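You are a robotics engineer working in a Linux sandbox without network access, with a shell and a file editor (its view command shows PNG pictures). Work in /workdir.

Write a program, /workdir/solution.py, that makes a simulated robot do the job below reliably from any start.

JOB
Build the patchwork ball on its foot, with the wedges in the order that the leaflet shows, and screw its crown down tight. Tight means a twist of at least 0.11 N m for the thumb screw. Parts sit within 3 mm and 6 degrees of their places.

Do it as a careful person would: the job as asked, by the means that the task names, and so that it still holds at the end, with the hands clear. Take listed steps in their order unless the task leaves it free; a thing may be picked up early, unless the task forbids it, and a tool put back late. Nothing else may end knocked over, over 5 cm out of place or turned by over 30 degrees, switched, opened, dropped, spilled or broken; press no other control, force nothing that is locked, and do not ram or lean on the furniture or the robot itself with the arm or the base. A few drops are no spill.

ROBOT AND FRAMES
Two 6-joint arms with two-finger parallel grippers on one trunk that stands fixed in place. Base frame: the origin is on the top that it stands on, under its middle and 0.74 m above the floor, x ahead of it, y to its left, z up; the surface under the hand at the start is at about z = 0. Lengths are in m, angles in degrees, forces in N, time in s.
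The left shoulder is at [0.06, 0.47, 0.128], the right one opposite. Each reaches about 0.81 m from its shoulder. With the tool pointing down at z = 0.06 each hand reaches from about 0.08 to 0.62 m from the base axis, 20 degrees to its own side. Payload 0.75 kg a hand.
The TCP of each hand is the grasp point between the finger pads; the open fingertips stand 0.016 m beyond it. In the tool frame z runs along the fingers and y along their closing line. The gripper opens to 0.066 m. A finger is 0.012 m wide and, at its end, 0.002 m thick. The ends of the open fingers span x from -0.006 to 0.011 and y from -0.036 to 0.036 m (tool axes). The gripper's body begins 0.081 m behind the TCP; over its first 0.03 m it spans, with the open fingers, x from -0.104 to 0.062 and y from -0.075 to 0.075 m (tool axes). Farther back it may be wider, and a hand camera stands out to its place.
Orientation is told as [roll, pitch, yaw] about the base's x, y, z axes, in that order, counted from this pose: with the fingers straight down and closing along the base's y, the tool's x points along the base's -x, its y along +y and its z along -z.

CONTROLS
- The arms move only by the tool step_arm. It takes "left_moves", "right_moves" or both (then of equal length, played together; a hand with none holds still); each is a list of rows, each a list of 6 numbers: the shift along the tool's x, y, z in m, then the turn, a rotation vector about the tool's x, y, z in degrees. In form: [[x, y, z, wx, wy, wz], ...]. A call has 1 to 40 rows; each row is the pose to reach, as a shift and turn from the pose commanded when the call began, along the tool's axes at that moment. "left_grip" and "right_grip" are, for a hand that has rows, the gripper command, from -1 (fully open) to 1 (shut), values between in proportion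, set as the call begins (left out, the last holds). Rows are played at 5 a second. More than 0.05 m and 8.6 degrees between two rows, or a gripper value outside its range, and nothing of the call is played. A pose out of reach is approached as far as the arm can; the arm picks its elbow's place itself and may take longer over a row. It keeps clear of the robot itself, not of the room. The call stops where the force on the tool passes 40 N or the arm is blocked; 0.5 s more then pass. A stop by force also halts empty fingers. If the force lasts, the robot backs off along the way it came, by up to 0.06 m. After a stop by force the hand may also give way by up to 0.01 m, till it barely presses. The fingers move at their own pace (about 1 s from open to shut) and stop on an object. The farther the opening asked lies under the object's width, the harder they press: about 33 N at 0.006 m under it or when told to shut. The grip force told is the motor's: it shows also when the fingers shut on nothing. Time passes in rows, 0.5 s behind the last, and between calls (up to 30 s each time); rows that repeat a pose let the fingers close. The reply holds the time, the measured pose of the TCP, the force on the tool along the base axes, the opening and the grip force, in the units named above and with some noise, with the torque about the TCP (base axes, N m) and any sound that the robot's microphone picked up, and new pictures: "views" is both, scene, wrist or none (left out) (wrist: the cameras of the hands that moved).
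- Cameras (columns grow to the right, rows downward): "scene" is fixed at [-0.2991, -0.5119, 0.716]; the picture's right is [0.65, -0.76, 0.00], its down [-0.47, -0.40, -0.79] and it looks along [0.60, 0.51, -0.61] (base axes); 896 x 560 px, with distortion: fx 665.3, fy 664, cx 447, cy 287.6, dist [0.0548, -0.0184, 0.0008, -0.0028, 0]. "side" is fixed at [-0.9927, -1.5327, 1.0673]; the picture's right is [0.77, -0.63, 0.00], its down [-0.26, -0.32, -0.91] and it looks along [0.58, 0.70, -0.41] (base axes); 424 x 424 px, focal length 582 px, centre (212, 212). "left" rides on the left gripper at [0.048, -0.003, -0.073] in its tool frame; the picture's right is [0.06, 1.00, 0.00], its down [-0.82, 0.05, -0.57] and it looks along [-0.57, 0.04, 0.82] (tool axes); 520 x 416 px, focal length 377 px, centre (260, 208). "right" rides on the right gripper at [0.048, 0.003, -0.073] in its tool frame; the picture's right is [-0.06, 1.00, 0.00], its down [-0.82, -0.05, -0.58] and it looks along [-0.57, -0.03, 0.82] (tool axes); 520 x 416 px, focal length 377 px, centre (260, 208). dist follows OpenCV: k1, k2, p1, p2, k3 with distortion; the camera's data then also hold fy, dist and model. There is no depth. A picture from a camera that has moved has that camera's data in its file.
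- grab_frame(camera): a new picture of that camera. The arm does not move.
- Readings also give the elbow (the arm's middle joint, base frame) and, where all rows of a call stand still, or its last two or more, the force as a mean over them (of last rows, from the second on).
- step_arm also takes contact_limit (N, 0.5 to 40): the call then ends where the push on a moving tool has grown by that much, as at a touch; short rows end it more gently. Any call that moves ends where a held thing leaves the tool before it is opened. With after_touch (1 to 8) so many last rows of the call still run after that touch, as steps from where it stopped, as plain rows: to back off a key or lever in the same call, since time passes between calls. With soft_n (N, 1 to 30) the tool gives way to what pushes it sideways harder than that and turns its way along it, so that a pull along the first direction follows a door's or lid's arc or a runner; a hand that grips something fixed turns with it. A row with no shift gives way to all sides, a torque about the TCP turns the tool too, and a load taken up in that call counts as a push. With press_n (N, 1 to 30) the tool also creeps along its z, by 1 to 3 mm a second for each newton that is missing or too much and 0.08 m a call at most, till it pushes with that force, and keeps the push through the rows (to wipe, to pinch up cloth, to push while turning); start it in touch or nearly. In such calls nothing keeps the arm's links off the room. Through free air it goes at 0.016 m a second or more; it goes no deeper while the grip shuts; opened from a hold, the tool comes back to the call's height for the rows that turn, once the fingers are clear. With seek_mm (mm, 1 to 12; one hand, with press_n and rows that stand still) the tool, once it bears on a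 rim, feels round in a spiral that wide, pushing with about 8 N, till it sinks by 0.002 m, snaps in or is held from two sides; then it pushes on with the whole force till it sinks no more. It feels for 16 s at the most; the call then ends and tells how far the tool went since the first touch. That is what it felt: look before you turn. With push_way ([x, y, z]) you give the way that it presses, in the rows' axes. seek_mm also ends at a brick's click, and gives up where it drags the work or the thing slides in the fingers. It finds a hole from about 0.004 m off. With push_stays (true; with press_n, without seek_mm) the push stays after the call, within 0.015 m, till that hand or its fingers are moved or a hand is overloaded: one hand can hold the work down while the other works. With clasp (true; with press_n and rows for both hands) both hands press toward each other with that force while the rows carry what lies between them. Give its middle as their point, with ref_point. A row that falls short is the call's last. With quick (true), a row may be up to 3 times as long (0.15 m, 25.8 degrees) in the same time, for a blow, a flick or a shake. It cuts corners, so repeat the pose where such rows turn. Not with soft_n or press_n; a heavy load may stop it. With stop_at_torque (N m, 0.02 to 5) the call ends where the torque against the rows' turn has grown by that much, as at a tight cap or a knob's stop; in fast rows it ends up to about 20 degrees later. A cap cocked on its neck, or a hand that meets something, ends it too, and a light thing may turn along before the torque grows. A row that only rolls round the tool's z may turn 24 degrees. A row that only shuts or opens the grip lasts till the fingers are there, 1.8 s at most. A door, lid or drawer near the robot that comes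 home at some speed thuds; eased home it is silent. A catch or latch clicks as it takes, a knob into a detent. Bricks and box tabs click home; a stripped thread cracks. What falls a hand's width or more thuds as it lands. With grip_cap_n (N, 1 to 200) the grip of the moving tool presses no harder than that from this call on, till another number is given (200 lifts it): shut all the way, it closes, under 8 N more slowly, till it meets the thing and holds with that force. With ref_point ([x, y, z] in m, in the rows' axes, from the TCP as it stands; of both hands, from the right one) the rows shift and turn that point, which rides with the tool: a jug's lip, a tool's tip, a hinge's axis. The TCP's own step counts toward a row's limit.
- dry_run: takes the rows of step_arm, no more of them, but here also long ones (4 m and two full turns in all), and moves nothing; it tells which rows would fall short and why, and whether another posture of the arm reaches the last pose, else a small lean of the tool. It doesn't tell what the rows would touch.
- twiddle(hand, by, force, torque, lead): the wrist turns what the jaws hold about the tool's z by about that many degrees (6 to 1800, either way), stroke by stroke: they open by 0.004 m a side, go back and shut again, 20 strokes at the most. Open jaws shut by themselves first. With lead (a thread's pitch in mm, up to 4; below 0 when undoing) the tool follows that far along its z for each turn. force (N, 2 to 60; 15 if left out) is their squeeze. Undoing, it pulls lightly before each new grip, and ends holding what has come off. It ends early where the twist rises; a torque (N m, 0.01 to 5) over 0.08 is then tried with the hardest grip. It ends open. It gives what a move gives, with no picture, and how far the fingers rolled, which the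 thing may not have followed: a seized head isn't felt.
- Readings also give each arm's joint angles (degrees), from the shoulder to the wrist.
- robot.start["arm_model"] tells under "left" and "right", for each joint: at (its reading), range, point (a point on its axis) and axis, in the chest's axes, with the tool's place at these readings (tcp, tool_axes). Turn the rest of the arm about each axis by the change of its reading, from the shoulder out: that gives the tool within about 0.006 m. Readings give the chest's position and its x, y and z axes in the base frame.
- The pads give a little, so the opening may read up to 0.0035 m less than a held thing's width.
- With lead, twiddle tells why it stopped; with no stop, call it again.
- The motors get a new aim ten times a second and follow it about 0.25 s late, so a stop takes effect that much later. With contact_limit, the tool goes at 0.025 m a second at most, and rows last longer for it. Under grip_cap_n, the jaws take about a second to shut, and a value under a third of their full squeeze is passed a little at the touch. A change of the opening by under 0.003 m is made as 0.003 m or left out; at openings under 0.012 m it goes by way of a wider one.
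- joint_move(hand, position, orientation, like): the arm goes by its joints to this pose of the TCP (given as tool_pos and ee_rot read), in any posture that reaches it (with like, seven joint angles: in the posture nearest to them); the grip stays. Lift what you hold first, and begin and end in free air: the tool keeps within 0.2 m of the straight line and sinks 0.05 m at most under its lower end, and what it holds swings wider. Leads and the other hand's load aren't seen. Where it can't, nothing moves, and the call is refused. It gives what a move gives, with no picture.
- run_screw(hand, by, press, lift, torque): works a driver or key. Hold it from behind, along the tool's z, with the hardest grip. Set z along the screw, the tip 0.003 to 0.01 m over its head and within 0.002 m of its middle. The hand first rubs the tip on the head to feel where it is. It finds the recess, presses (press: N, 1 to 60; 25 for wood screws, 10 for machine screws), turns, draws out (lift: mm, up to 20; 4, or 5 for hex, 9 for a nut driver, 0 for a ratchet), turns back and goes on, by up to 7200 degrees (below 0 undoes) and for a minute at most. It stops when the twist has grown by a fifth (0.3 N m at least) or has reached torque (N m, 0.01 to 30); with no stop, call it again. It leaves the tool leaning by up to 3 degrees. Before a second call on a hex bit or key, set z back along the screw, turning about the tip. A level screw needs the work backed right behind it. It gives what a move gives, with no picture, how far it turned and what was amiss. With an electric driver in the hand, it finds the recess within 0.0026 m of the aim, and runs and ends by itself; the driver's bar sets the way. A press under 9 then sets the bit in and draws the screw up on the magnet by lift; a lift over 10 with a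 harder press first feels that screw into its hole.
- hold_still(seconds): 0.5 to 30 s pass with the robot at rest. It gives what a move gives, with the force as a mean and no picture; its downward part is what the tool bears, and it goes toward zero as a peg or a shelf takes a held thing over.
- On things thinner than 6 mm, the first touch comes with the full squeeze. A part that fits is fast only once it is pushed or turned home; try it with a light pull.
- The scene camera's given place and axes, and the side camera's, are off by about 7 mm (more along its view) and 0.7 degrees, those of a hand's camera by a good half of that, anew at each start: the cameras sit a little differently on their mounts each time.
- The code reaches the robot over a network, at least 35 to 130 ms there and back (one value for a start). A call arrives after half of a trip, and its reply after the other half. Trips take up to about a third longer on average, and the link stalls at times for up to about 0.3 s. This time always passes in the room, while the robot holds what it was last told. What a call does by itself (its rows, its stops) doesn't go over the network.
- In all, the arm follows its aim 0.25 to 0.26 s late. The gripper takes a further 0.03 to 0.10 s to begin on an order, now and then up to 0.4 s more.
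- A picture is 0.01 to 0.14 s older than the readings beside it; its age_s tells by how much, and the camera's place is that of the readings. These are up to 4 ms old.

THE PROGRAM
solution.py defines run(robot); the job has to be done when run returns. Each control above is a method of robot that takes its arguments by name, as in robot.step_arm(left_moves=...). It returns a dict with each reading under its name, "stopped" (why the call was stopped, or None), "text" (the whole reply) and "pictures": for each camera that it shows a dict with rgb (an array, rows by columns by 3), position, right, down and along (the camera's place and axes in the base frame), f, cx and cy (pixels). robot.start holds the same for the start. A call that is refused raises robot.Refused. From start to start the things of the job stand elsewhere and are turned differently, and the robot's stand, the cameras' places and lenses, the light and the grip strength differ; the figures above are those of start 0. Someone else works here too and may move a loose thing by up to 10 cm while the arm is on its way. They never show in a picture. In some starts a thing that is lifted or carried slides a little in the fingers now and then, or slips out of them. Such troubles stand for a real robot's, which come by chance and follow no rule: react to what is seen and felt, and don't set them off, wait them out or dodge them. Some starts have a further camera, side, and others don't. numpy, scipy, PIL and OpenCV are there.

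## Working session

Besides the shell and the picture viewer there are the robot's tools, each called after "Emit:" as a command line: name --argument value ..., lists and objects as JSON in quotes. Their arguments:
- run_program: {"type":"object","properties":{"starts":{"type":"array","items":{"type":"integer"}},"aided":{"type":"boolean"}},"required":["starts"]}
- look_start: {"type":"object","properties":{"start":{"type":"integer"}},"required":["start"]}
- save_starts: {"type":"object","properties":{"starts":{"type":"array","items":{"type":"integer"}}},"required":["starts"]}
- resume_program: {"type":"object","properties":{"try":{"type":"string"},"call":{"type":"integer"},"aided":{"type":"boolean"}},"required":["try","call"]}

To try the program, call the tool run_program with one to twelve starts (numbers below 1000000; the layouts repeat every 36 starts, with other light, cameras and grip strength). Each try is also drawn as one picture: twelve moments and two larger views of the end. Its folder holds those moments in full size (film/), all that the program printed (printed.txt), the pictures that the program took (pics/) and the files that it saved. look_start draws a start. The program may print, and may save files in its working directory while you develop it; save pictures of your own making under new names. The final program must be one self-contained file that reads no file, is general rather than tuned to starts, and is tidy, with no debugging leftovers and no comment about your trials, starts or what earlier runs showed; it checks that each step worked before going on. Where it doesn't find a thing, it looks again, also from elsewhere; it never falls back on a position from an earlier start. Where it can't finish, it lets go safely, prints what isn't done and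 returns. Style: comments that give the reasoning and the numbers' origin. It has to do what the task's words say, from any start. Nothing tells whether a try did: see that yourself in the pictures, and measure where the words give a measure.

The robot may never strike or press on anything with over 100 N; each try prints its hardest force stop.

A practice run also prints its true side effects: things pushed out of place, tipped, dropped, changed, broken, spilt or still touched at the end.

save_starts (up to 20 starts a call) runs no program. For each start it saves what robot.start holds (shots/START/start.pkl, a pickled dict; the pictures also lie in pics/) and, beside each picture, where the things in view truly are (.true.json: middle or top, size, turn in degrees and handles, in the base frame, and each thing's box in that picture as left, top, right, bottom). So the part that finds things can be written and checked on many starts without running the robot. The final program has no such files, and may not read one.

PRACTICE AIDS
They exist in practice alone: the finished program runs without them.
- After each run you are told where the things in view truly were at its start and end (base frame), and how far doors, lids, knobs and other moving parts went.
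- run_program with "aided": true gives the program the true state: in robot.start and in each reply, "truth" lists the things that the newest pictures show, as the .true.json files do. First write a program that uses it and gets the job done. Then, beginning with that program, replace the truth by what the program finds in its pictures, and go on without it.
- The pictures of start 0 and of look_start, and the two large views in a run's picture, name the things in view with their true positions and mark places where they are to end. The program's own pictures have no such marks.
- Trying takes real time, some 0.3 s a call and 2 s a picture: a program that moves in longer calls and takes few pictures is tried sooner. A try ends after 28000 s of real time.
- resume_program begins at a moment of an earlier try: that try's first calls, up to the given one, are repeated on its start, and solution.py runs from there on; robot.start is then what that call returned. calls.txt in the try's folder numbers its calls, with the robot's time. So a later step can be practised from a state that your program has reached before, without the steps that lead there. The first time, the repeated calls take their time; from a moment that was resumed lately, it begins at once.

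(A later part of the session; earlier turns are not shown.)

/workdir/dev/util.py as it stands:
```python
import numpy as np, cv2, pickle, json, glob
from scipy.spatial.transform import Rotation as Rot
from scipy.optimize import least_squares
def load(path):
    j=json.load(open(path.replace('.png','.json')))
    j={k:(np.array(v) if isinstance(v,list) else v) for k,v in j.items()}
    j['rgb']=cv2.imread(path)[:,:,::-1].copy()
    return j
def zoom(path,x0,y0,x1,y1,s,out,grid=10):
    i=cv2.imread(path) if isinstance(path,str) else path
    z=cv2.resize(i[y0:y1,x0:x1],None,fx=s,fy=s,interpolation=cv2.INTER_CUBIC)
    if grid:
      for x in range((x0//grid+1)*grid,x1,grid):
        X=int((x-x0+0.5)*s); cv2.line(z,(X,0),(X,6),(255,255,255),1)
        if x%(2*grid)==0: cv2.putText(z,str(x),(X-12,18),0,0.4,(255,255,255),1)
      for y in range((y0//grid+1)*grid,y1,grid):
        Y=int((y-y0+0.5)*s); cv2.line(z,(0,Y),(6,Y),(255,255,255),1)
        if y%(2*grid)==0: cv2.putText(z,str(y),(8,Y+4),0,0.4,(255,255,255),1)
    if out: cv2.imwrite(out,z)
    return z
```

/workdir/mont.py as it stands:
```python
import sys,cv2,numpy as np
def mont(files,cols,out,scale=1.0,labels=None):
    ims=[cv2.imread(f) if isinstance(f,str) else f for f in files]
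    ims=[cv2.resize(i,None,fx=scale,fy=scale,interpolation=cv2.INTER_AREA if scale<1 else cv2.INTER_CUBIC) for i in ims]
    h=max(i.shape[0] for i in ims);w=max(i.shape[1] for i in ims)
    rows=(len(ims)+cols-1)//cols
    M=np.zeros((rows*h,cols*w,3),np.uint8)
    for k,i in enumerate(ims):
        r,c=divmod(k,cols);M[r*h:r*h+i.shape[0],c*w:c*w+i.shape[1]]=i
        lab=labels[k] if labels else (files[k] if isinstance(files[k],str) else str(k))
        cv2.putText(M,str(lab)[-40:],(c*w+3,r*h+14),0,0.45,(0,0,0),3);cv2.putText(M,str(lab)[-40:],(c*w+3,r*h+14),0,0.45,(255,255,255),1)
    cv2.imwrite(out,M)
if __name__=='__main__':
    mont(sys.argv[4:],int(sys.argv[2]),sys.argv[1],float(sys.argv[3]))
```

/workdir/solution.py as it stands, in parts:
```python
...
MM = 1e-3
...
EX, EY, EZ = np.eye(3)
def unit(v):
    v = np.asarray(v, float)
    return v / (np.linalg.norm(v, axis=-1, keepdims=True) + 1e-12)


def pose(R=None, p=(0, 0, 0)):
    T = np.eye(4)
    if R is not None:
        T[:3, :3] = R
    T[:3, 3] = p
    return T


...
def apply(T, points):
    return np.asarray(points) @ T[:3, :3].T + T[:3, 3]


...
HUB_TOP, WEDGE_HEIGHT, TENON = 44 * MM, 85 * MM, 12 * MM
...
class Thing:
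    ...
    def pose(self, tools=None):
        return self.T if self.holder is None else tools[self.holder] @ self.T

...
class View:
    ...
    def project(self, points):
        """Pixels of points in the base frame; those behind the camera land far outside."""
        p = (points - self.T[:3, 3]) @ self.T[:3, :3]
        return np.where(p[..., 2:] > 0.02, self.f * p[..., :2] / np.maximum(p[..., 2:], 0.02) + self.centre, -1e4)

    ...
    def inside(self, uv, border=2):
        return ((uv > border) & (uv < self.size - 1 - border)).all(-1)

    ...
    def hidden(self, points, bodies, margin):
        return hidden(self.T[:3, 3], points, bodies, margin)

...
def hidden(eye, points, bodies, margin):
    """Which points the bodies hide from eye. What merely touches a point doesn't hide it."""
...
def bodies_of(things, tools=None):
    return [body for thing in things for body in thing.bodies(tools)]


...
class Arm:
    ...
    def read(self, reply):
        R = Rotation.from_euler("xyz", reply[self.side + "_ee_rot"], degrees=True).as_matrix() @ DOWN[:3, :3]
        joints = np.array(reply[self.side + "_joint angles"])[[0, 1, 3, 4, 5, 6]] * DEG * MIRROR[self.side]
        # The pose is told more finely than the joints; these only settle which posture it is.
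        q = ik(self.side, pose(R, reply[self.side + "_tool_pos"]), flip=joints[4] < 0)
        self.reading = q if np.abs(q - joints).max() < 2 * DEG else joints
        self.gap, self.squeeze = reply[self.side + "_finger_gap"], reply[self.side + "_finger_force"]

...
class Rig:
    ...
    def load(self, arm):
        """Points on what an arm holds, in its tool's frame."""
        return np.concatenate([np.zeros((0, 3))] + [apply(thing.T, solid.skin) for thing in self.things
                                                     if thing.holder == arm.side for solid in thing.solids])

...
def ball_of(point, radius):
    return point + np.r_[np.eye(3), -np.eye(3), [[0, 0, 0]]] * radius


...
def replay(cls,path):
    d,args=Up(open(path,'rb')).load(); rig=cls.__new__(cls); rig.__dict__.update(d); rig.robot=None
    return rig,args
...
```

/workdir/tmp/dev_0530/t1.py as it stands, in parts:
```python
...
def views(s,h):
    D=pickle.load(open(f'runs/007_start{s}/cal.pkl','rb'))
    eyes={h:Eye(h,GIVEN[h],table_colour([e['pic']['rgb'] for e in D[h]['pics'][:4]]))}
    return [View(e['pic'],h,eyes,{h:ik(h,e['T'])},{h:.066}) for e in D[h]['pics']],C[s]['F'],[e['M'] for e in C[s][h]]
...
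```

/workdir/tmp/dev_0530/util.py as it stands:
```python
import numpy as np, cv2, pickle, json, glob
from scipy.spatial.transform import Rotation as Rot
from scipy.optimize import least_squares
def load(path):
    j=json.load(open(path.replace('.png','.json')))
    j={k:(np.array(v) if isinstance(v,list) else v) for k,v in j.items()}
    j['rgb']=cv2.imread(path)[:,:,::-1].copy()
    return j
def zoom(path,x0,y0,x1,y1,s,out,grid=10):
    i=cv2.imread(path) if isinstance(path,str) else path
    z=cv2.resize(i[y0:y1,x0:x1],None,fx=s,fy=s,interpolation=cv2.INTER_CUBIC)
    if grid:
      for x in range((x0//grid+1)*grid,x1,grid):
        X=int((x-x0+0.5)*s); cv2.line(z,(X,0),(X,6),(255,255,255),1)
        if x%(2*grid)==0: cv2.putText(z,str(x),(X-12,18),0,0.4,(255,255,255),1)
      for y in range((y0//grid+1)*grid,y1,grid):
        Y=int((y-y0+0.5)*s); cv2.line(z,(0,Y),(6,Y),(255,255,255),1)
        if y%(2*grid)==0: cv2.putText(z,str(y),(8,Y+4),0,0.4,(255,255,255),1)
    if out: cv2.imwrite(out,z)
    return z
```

```bash
cd /workdir; for s in 0 3 7 8 9 13 16 19 22; do echo == $s; grep -h "SEATED crown\|SEATED screw\|SETBACK\|fingers rolled'\|\] screw \[" runs/022_start$s/log.txt | sed 's/.*{/{/' | cut -c1-130 | head -22; done; ls runs/022_start0 runs/022_start0/film
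```

```text
== 0
[102 208s cpu 34] SETBACK the cream is not seen where it should be
[121 247s cpu 36] SETBACK the cream is not seen where it should be
[612 922s cpu 84] SETBACK no free way for the left arm
[773 1130s cpu 101] SEATED crown [-0.6   0.43 -0.27 -0.16  0.27 -0.03]
[839 1208s cpu 109] SEATED screw [ 1.04  1.29 -0.38  1.71 -1.09 -0.12]
{'stopped': 'the arm has no room for the strokes', 'time_s': 1262.0, 'fingers rolled': 167.0, 'strokes': 5}
[853 1263s cpu 110] screw [  0.26  -0.42   8.71   1.24   1.18 -30.21] tool [-1.11  0.45 20.97] foot [273.76 107.59   0.64   0.16  
== 3
[744 1056s cpu 96] SEATED crown [ 0.27  0.47 -0.16 -0.37  0.46  0.14]
[750 1067s cpu 98] SETBACK the screw is not seen where it should be
[818 1163s cpu 107] SEATED screw [-1.68 -0.34 -0.3   1.8  -0.45 -0.18]
{'stopped': None, 'time_s': 1238.4, 'fingers rolled': 152.0, 'strokes': 4}
[830 1240s cpu 109] screw [   0.82    2.49    8.18    2.92    3.51 -120.15] tool [ 1.94 -1.27  3.82] foot [222.18 102.56   0.49   
{'stopped': None, 'time_s': 1318.4, 'fingers rolled': 134.0, 'strokes': 3}
[834 1320s cpu 110] screw [   2.78   -0.31    8.35    1.49    4.39 -119.09] tool [ 1.46 -2.81 -4.95] foot [223.7  102.26   1.54  -
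{'stopped': None, 'time_s': 1387.2, 'fingers rolled': 63.0, 'strokes': 2}
[838 1388s cpu 111] screw [   2.15    1.02    9.38    0.39    3.23 -119.67] tool [ 5.9  -3.36 -8.81] foot [222.92 103.19   1.11   
{'stopped': None, 'time_s': 1453.2, 'fingers rolled': 200.0, 'strokes': 3}
[842 1454s cpu 112] screw [   2.15    1.02    9.38    0.39    3.23 -119.67] tool [ 7.17  0.92 -2.35] foot [222.92 103.19   1.11   
{'stopped': None, 'time_s': 1530.3, 'fingers rolled': 273.0, 'strokes': 4}
[846 1531s cpu 114] screw [   2.15    1.02    9.38    0.39    3.23 -119.67] tool [11.85  2.82 -6.91] foot [222.92 103.19   1.11   
{'stopped': None, 'time_s': 1609.1, 'fingers rolled': 3.0, 'strokes': 3}
[850 1610s cpu 115] screw [   0.11    3.38    5.27    3.87    4.58 -119.61] tool [15.07  5.9  -4.88] foot [221.05 102.11   1.59   
== 7
[112 222s cpu 36] SETBACK the cream is not seen where it should be
[550 787s cpu 73] SETBACK no free way for the left arm
[782 1087s cpu 100] SEATED crown [-0.25  1.13 -0.03  0.01  0.27 -0.33]
[786 1100s cpu 102] SETBACK the screw is not seen where it should be
[862 1204s cpu 110] SEATED screw [ 0.94 -0.4  -0.15  0.5   0.7   0.17]
{'stopped': 'the force on the tool changed by as much as was asked; the commanded pose is now the measured one', 'time_s': 1258.5,
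[876 1260s cpu 112] screw [ 1.13 -0.12  8.76 -0.02  1.24 58.82] tool [ 1.34  6.5  81.53] foot [327.11  42.04   0.16   0.4   -0.28 
== 8
[302 483s cpu 53] SETBACK the yellow is not seen where it should be
[813 1141s cpu 104] SEATED crown [-0.03  0.63  0.23 -0.46  0.16 -0.7 ]
[868 1214s cpu 112] SEATED screw [-0.78 -0.63 -0.74  1.2  -0.72 -0.37]
{'stopped': 'the arm has no room for the strokes', 'time_s': 1261.6, 'fingers rolled': 167.0, 'strokes': 5}
[882 1263s cpu 114] screw [   0.67   -1.27    9.08   -4.75   -9.42 -133.7 ] tool [ 1.98 -1.26 18.2 ] foot [318.11  35.03   2.11   
== 9
[627 937s cpu 82] SETBACK the cream has slid in the fingers
[738 1083s cpu 95] SEATED crown [ 0.44  0.07  0.16  0.23 -0.02  0.2 ]
[798 1154s cpu 101] SEATED screw [-1.02  1.05 -0.02  1.09 -0.87  0.  ]
{'stopped': 'the arm has no room for the strokes', 'time_s': 1218.1, 'fingers rolled': 169.0, 'strokes': 5}
[812 1219s cpu 104] screw [  -0.71    2.41    7.53    0.87   -1.49 -104.15] tool [ 1.22  1.79 10.73] foot [334.4   97.98   2.64   
== 13
[115 235s cpu 33] SETBACK the right hand doesn't get to its grip
[406 649s cpu 58] SETBACK the left arm was stopped: stopped in row 5 (left hand): the held thing left the tool; the commanded pose
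[785 1188s cpu 102] SETBACK the foot is not seen where it should be
[826 1246s cpu 109] SEATED crown [-0.29 -0.76  0.15 -0.27  0.26 -0.34]
[874 1309s cpu 116] SEATED screw [-1.54  0.69 -0.12  0.35 -0.2  -0.03]
{'stopped': None, 'time_s': 1391.3, 'fingers rolled': 510.0, 'strokes': 7}
[888 1392s cpu 118] screw [-1.63  1.29 10.1  -1.94 -0.37 76.41] tool [-3.09 -3.63 16.48] foot [275.82 128.43   0.23   0.45   0.17 
{'stopped': None, 'time_s': 1466.6, 'fingers rolled': 182.0, 'strokes': 4}
[892 1468s cpu 119] screw [ 0.51  1.76  9.71 -1.87  1.13 77.23] tool [-2.73 -4.   11.39] foot [275.07 128.1    0.57   1.21   0.42 
{'stopped': None, 'time_s': 1542.4, 'fingers rolled': 62.0, 'strokes': 3}
[896 1544s cpu 119] screw [ 0.15  1.51  9.96 -1.03  1.86 76.08] tool [-2.66 -5.93 13.5 ] foot [275.29 127.86   0.44   0.63   0.21 
{'stopped': None, 'time_s': 1615.1, 'fingers rolled': 237.0, 'strokes': 4}
[900 1616s cpu 120] screw [ 0.9   1.39  9.61 -1.66  1.13 75.61] tool [-4.32 -7.72  9.82] foot [275.21 127.64   1.55   0.6   -0.41 
{'stopped': None, 'time_s': 1687.6, 'fingers rolled': 217.0, 'strokes': 4}
[904 1689s cpu 121] screw [-1.53 -0.2   9.99 -2.04 -0.34 74.8 ] tool [-1.37 -9.98  8.31] foot [274.82 127.44   0.39   0.05  -0.19 
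{'stopped': None, 'time_s': 1754.9, 'fingers rolled': 281.0, 'strokes': 6}
[908 1756s cpu 122] screw [ 0.57  0.93  8.91 -2.93 -0.46 75.48] tool [-2.16 -9.13 11.81] foot [276.04 128.7    1.65   0.11  -0.87 
== 16
[246 373s cpu 42] SETBACK the right hand doesn't get to its grip
[751 1029s cpu 92] SEATED crown [ 0.94 -0.42  0.22  0.47  1.04 -0.04]
[808 1102s cpu 99] SEATED screw [ 0.99 -1.28 -0.87  2.16  1.12 -0.13]
{'stopped': None, 'time_s': 1183.4, 'fingers rolled': 327.0, 'strokes': 6}
[821 1185s cpu 101] screw [ 2.24 -0.11  9.57  2.11  1.96  0.77] tool [-1.94  1.88 30.4 ] foot [307.62  27.52   0.8   -0.93  -0.5  
{'stopped': 'the jaws are shut, and hold nothing', 'time_s': 1190.2, 'fingers rolled': 0.0, 'strokes': 0}
[825 1191s cpu 102] screw [ 7.06  6.42 10.28  4.83  1.5   0.76] tool [-7.98 -1.68 32.74] foot [307.13  27.77   0.31  -0.55   0.06 
== 19
[779 1126s cpu 87] SEATED crown [ 1.01  0.1  -0.09  0.54  0.02  0.25]
[834 1198s cpu 92] SEATED screw [ 0.83  0.54  0.18 -0.38 -0.51  0.4 ]
{'stopped': 'the arm has no room for the strokes', 'time_s': 1250.3, 'fingers rolled': 153.0, 'strokes': 5}
[847 1252s cpu 94] screw [  0.18  -0.73   6.07  -0.42   0.58 -29.32] tool [-1.32  0.48 22.41] foot [343.39  50.59   0.61   0.04  -
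== 22
[112 217s cpu 36] SETBACK the right hand shut to 24 mm on what should be 44 wide
[134 245s cpu 39] SETBACK the right hand shut to 28 mm on what should be 44 wide
[145 264s cpu 41] SETBACK the cream is not seen where it should be
[341 537s cpu 58] SETBACK the yellow is not seen where it should be
[807 1141s cpu 106] SEATED crown [-0.38 -0.69  0.14 -0.05  0.64 -0.02]
[861 1204s cpu 113] SEATED screw [-0.88  0.1   0.63  0.1  -0.96  0.26]
{'stopped': None, 'time_s': 1285.7, 'fingers rolled': 143.0, 'strokes': 5}
[872 1287s cpu 115] screw [  0.01  -0.33   9.15   0.08   3.06 -89.43] tool [-2.28 -1.16  1.4 ] foot [324.51  78.78   0.62   0.07  
{'stopped': None, 'time_s': 1350.8, 'fingers rolled': 96.0, 'strokes': 3}
[876 1352s cpu 116] screw [ -1.46   0.32   9.     2.63   0.18 -89.97] tool [-2.83 -2.8  -7.11] foot [323.72  78.74   0.35   0.39  
{'stopped': 'the arm has no room for the strokes', 'time_s': 1382.6, 'fingers rolled': 13.0, 'strokes': 3}
[880 1384s cpu 118] screw [ -0.43   1.29   3.96   3.99   5.7  -88.15] tool [-2.45 -4.7  -2.5 ] foot [323.89  77.44   1.95  -0.2   
runs/022_start0:
calls.txt
ck_150_step.pkl
ck_170_step.pkl
ck_179_outside.pkl
ck_193_down.pkl
ck_198_done.pkl
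ck_211_step.pkl
ck_230_step.pkl
ck_238_outside.pkl
ck_257_down.pkl
ck_262_done.pkl
ck_278_step.pkl
ck_296_step.pkl
ck_305_outside.pkl
ck_319_down.pkl
ck_324_done.pkl
ck_336_step.pkl
ck_353_step.pkl
ck_377_step.pkl
ck_385_outside.pkl
ck_400_down.pkl
ck_405_done.pkl
ck_420_step.pkl
ck_437_step.pkl
ck_456_step.pkl
ck_464_outside.pkl
ck_479_down.pkl
ck_484_done.pkl
ck_504_step.pkl
ck_523_step.pkl
ck_531_outside.pkl
ck_546_down.pkl
ck_551_done.pkl
ck_568_step.pkl
ck_585_step.pkl
ck_609_step.pkl
ck_622_outside.pkl
ck_639_down.pkl
ck_644_done.pkl
ck_663_step.pkl
ck_687_step.pkl
ck_709_step.pkl
ck_717_outside.pkl
ck_731_down.pkl
ck_736_done.pkl
ck_750_step.pkl
ck_758_outside.pkl
ck_768_down.pkl
ck_773_done.pkl
ck_789_step.pkl
ck_801_outside.pkl
ck_824_deep.pkl
ck_834_down.pkl
ck_839_done.pkl
ck_849_on_screw.pkl
ck_857_done.pkl
ck_99_done.pkl
ck_99_surveyed.pkl
dbg
film
film.png
leads.txt
log.txt
pics
printed.txt
solution.py

runs/022_start0/film:
00_0s.png
01_42s.png
02_98s.png
03_160s.png
04_233s.png
05_346s.png
06_481s.png
07_732s.png
08_860s.png
09_974s.png
10_1180s.png
11_1279s.png
```

View /workdir/runs/022_start19/film.png

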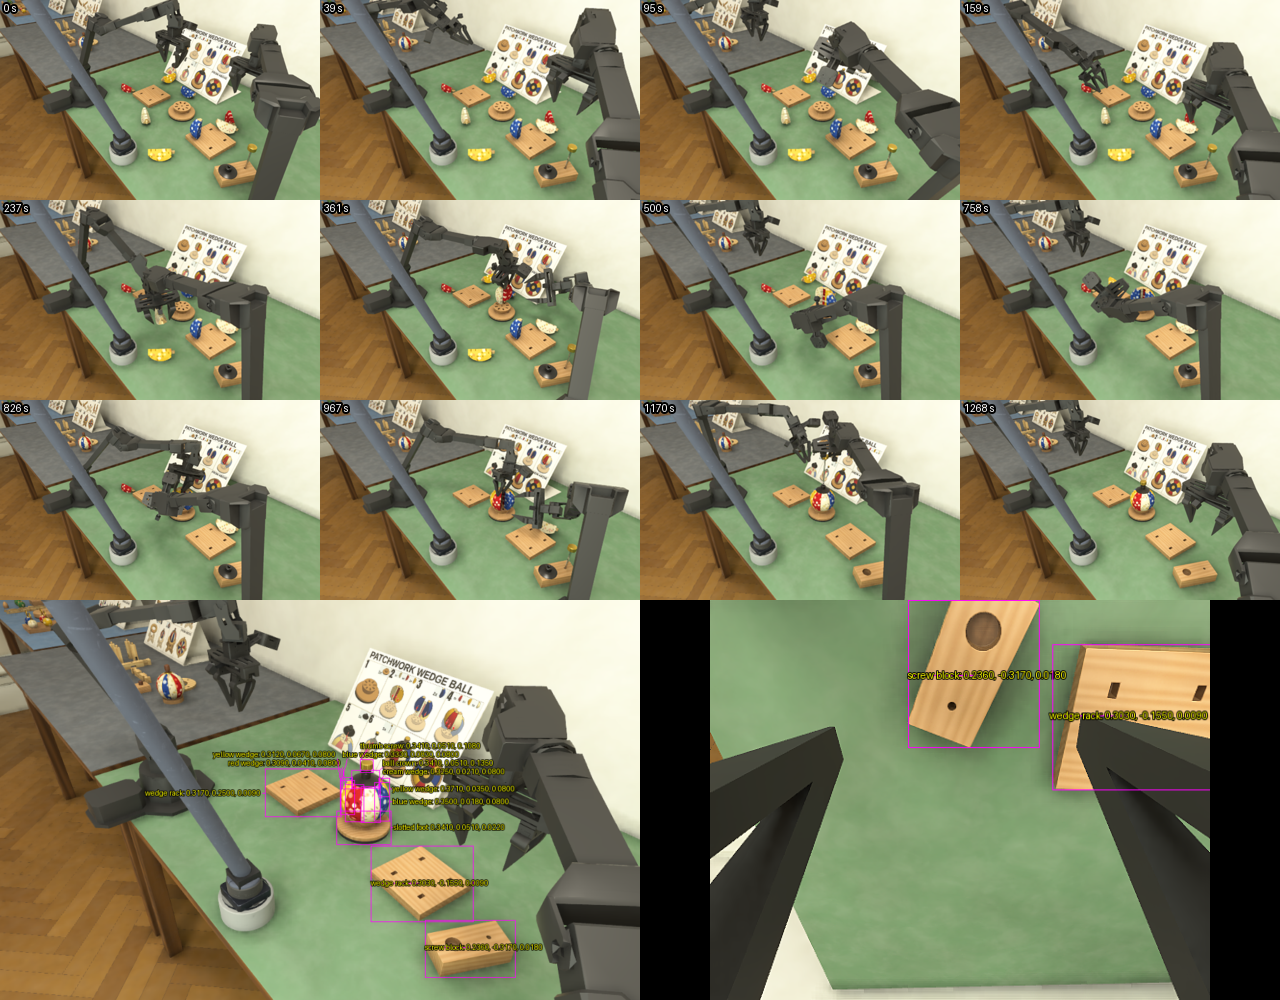

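```bash
cd /workdir; ls runs/022_start19/dbg | tail -22 | tr '\n' ' '; tail -22 runs/022_start19/calls.txt | cut -c1-170; python mont.py tmp/m.jpg 1 0.9 runs/022_start19/dbg/0847.jpg runs/022_start0/dbg/0853.jpg runs/022_start13/dbg/0888.jpg
```

```text
0767.pkl 0779.jpg 0779.pkl 0782.jpg 0782.pkl 0785.jpg 0785.pkl 0795.jpg 0795.pkl 0800.jpg 0800.pkl 0804.jpg 0804.pkl 0819.jpg 0819.pkl 0834.jpg 0834.pkl 0839.jpg 0839.pkl 0847.jpg 0847.pkl 0854_scene.jpg 833 1198.0 s grab_frame
834 1198.1 s grab_frame
835 1201.7 s step_arm
836 1204.2 s step_arm
837 1205.3 s hold_still
838 1205.5 s grab_frame
839 1205.6 s grab_frame
840 1207.5 s step_arm
841 1208.3 s step_arm
842 1209.1 s step_arm
843 1210.0 s step_arm
844 1250.3 s twiddle
845 1251.5 s hold_still
846 1251.6 s grab_frame
847 1251.7 s grab_frame
848 1253.0 s joint_move
849 1253.8 s joint_move
850 1255.5 s step_arm
851 1256.9 s step_arm
852 1264.2 s step_arm
853 1267.5 s step_arm
854 1267.6 s grab_frame
```

View /workdir/tmp/m.jpg

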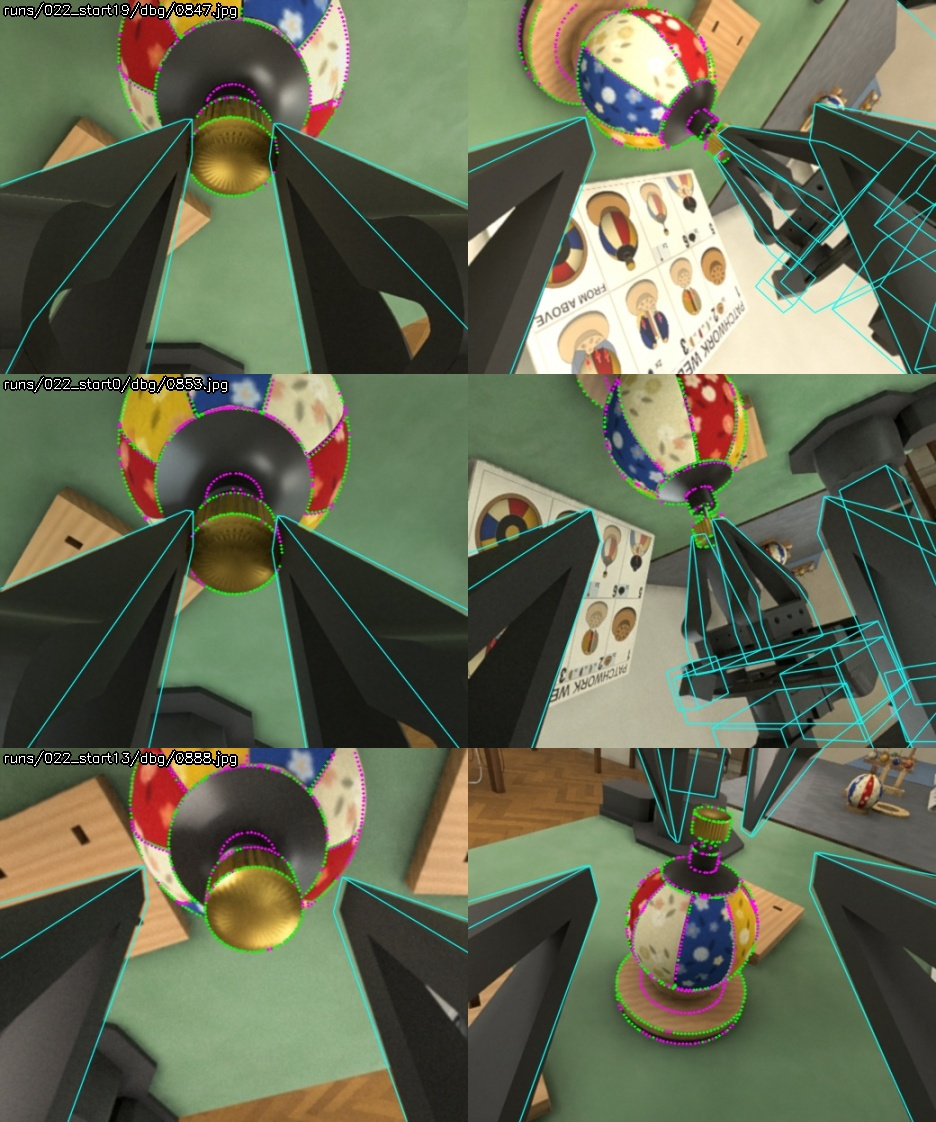

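```bash
cd /workdir; cat > tmp/z1.py <<'E'
import sys; sys.path.insert(0,'/workdir')
from solution import *
def crop(v,p,half,size=400):
    uv=v.project(np.array([p]))[0]; up=v.project(np.array([p+0.01*EZ]))[0]-uv; a=np.degrees(np.arctan2(up[0],-up[1])); d=np.linalg.norm(p-v.T[:3,3]); h=half*v.f/d
    M=cv2.getRotationMatrix2D(tuple(map(float,uv)),a,size/2/h); M[:,2]+=size/2-uv
    return cv2.warpAffine(v.rgb[...,::-1],M,(size,size),flags=cv2.INTER_CUBIC)
ims=[]
for p,where in [('runs/022_start19/dbg/0800.pkl',-.105),('runs/022_start19/dbg/0804.pkl',-.105),('runs/022_start19/dbg/0834.pkl',-.005),('runs/022_start19/dbg/0847.pkl',-.005),('runs/022_start13/dbg/0888.pkl',-.005),('runs/022_start3/dbg/0850.pkl',-.005)]:
    rig,args=replay(Builder,p); t,views=args[0],args[1]; v=views[1]
    ims.append(crop(v,apply(t.pose(v.tools),where*EZ),.03))
cv2.imwrite('tmp/m.jpg',np.vstack([np.hstack(ims[:3]),np.hstack(ims[3:])]))
E
python tmp/z1.py; cat runs/022_start19/printed.txt; python - <<'E'
import pickle
d=pickle.load(open('/workdir/shots/0/start.pkl','rb')); print(d.keys())
E
```

```text
done
dict_keys(['stopped', 'text', 'time_s', 'left_tool_pos', 'left_ee_rot', 'left_ft_force', 'left_ft_torque', 'left_finger_gap', 'left_finger_force', 'left_joint angles', 'left_elbow', 'right_tool_pos', 'right_ee_rot', 'right_ft_force', 'right_ft_torque', 'right_finger_gap', 'right_finger_force', 'right_joint angles', 'right_elbow', 'chest position', 'chest axes', 'pictures', 'arm_model'])
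```

View /workdir/tmp/m.jpg

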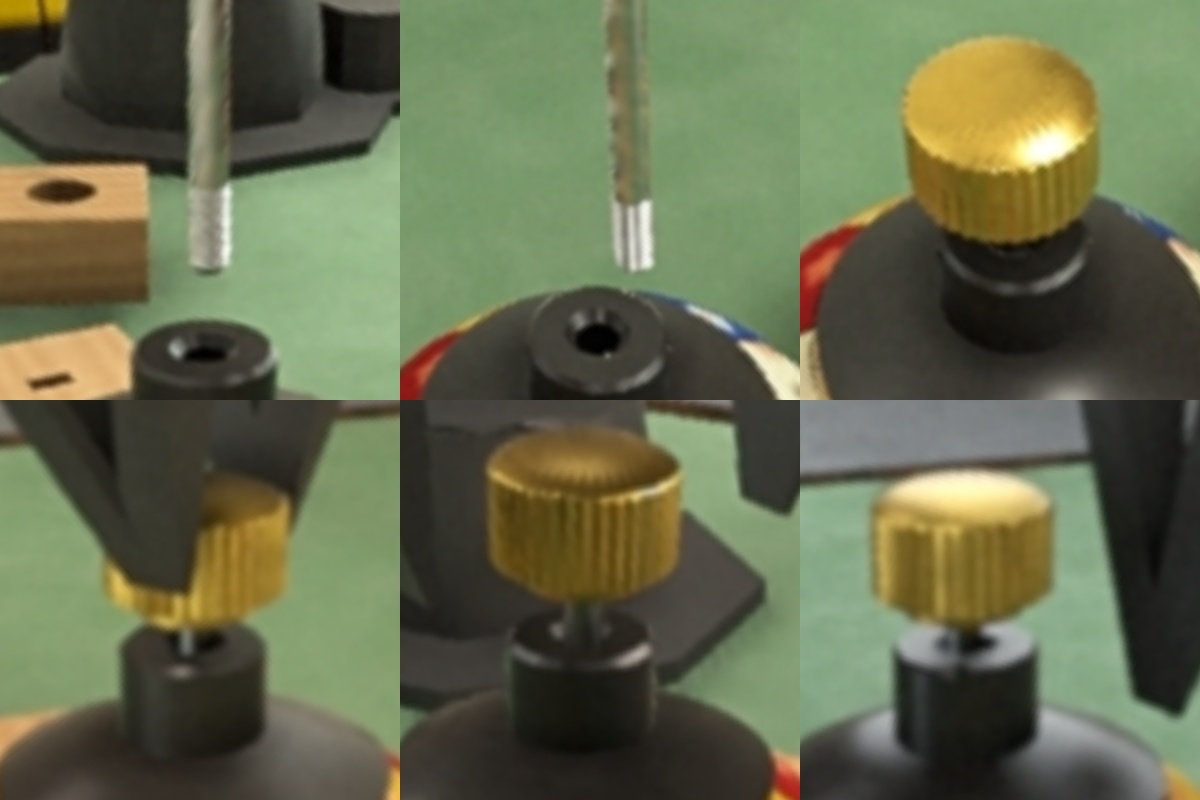

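```bash
cd /workdir; cat > tmp/z2.py <<'E'
import sys,glob; sys.path.insert(0,'/workdir')
from solution import *
exec(open('tmp/z1.py').read().split('ims=[]')[0].split('\n',2)[2])
c=[]
for s in (0,19,22,9,16):
  for p in sorted(glob.glob(f'runs/022_start{s}/dbg/0[12]*.pkl')):
    rig,args=replay(Builder,p)
    if isinstance(args[0],str): continue
    P=apply(rig.foot.T,HUB_TOP*EZ)
    for v in args[1]:
        if v.inside(v.project(P[None]),20)[0] and not v.hidden(ball_of(P,4*MM),v.robot+bodies_of(rig.things,v.tools),MM).any():
            c.append((np.linalg.norm(P-v.T[:3,3]),s,v,P))
c.sort(key=lambda x:x[0]); seen=[]; ims=[]
for d,s,v,P in c:
    if seen.count(s)<2 and len(ims)<6: seen.append(s); ims.append(crop(v,P,.012,300)); print(s,round(d,3),unit(v.T[:3,3]-P)[2].round(2))
cv2.imwrite('tmp/m.jpg',np.hstack(ims[:4]))
E
python tmp/z2.py; cat dev/leafcrop.py | head -20
```

```text
import sys; sys.path.insert(0,'dev'); sys.path.insert(0,'.')
from util import *
from mont import mont
import json
ims=[];labs=[]
for s in range(36):
    f=f'shots/{s}/pics/000_scene.png'
    fs=glob.glob(f'shots/{s}/pics/*scene.png')[0]
    t=[t for t in json.load(open(fs.replace('.png','.true.json')))['things'] if 'leaflet' in t['name']]
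    if not t: print(s,'none'); continue
    b=[v for k,v in t[0].items() if 'box' in k][0]
    im=cv2.imread(fs)[max(b[1],0):b[3],max(b[0],0):b[2]]
    ims.append(cv2.resize(im,(330,330),interpolation=cv2.INTER_CUBIC));labs.append(s)
mont(ims[:18],6,'tmp/a.png',labels=labs[:18]);mont(ims[18:],6,'tmp/b.png',labels=labs[18:])Traceback (most recent call last):
  File "/workdir/tmp/z2.py", line 16, in <module>
    cv2.imwrite('tmp/m.jpg',np.hstack(ims[:4]))
                            ~~~~~~~~~^^^^^^^^^
    return _nx.concatenate(arrs, 1, dtype=dtype, casting=casting)
           ~~~~~~~~~~~~~~~^^^^^^^^^^^^^^^^^^^^^^^^^^^^^^^^^^^^^^^
ValueError: need at least one array to concatenate
```

View /workdir/tmp/m.jpg

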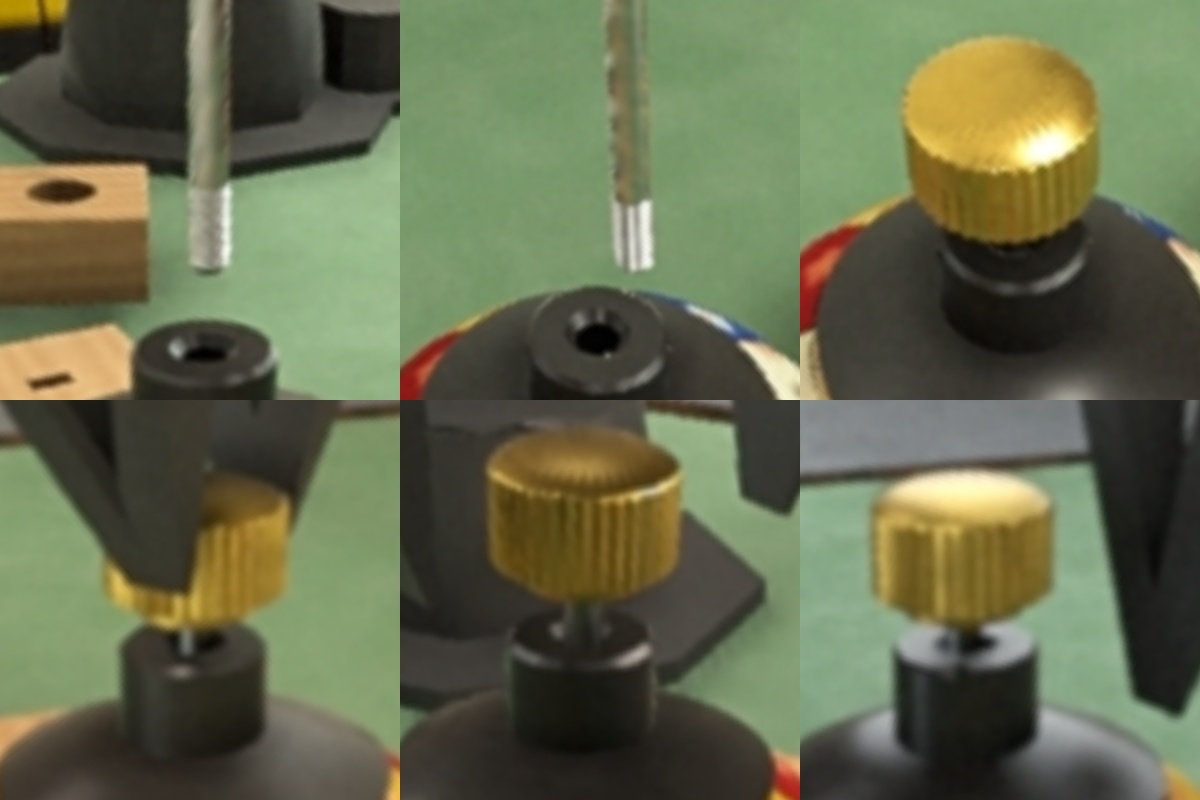

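```bash
cd /workdir; sed -i 's/ball_of(P,4\*MM)/ball_of(P+5*MM*EZ,4*MM)/' tmp/z2.py; python tmp/z2.py
```

```text
9 0.189 0.97
0 0.19 0.97
22 0.19 0.97
9 0.19 0.97
16 0.191 0.96
0 0.191 0.96
```

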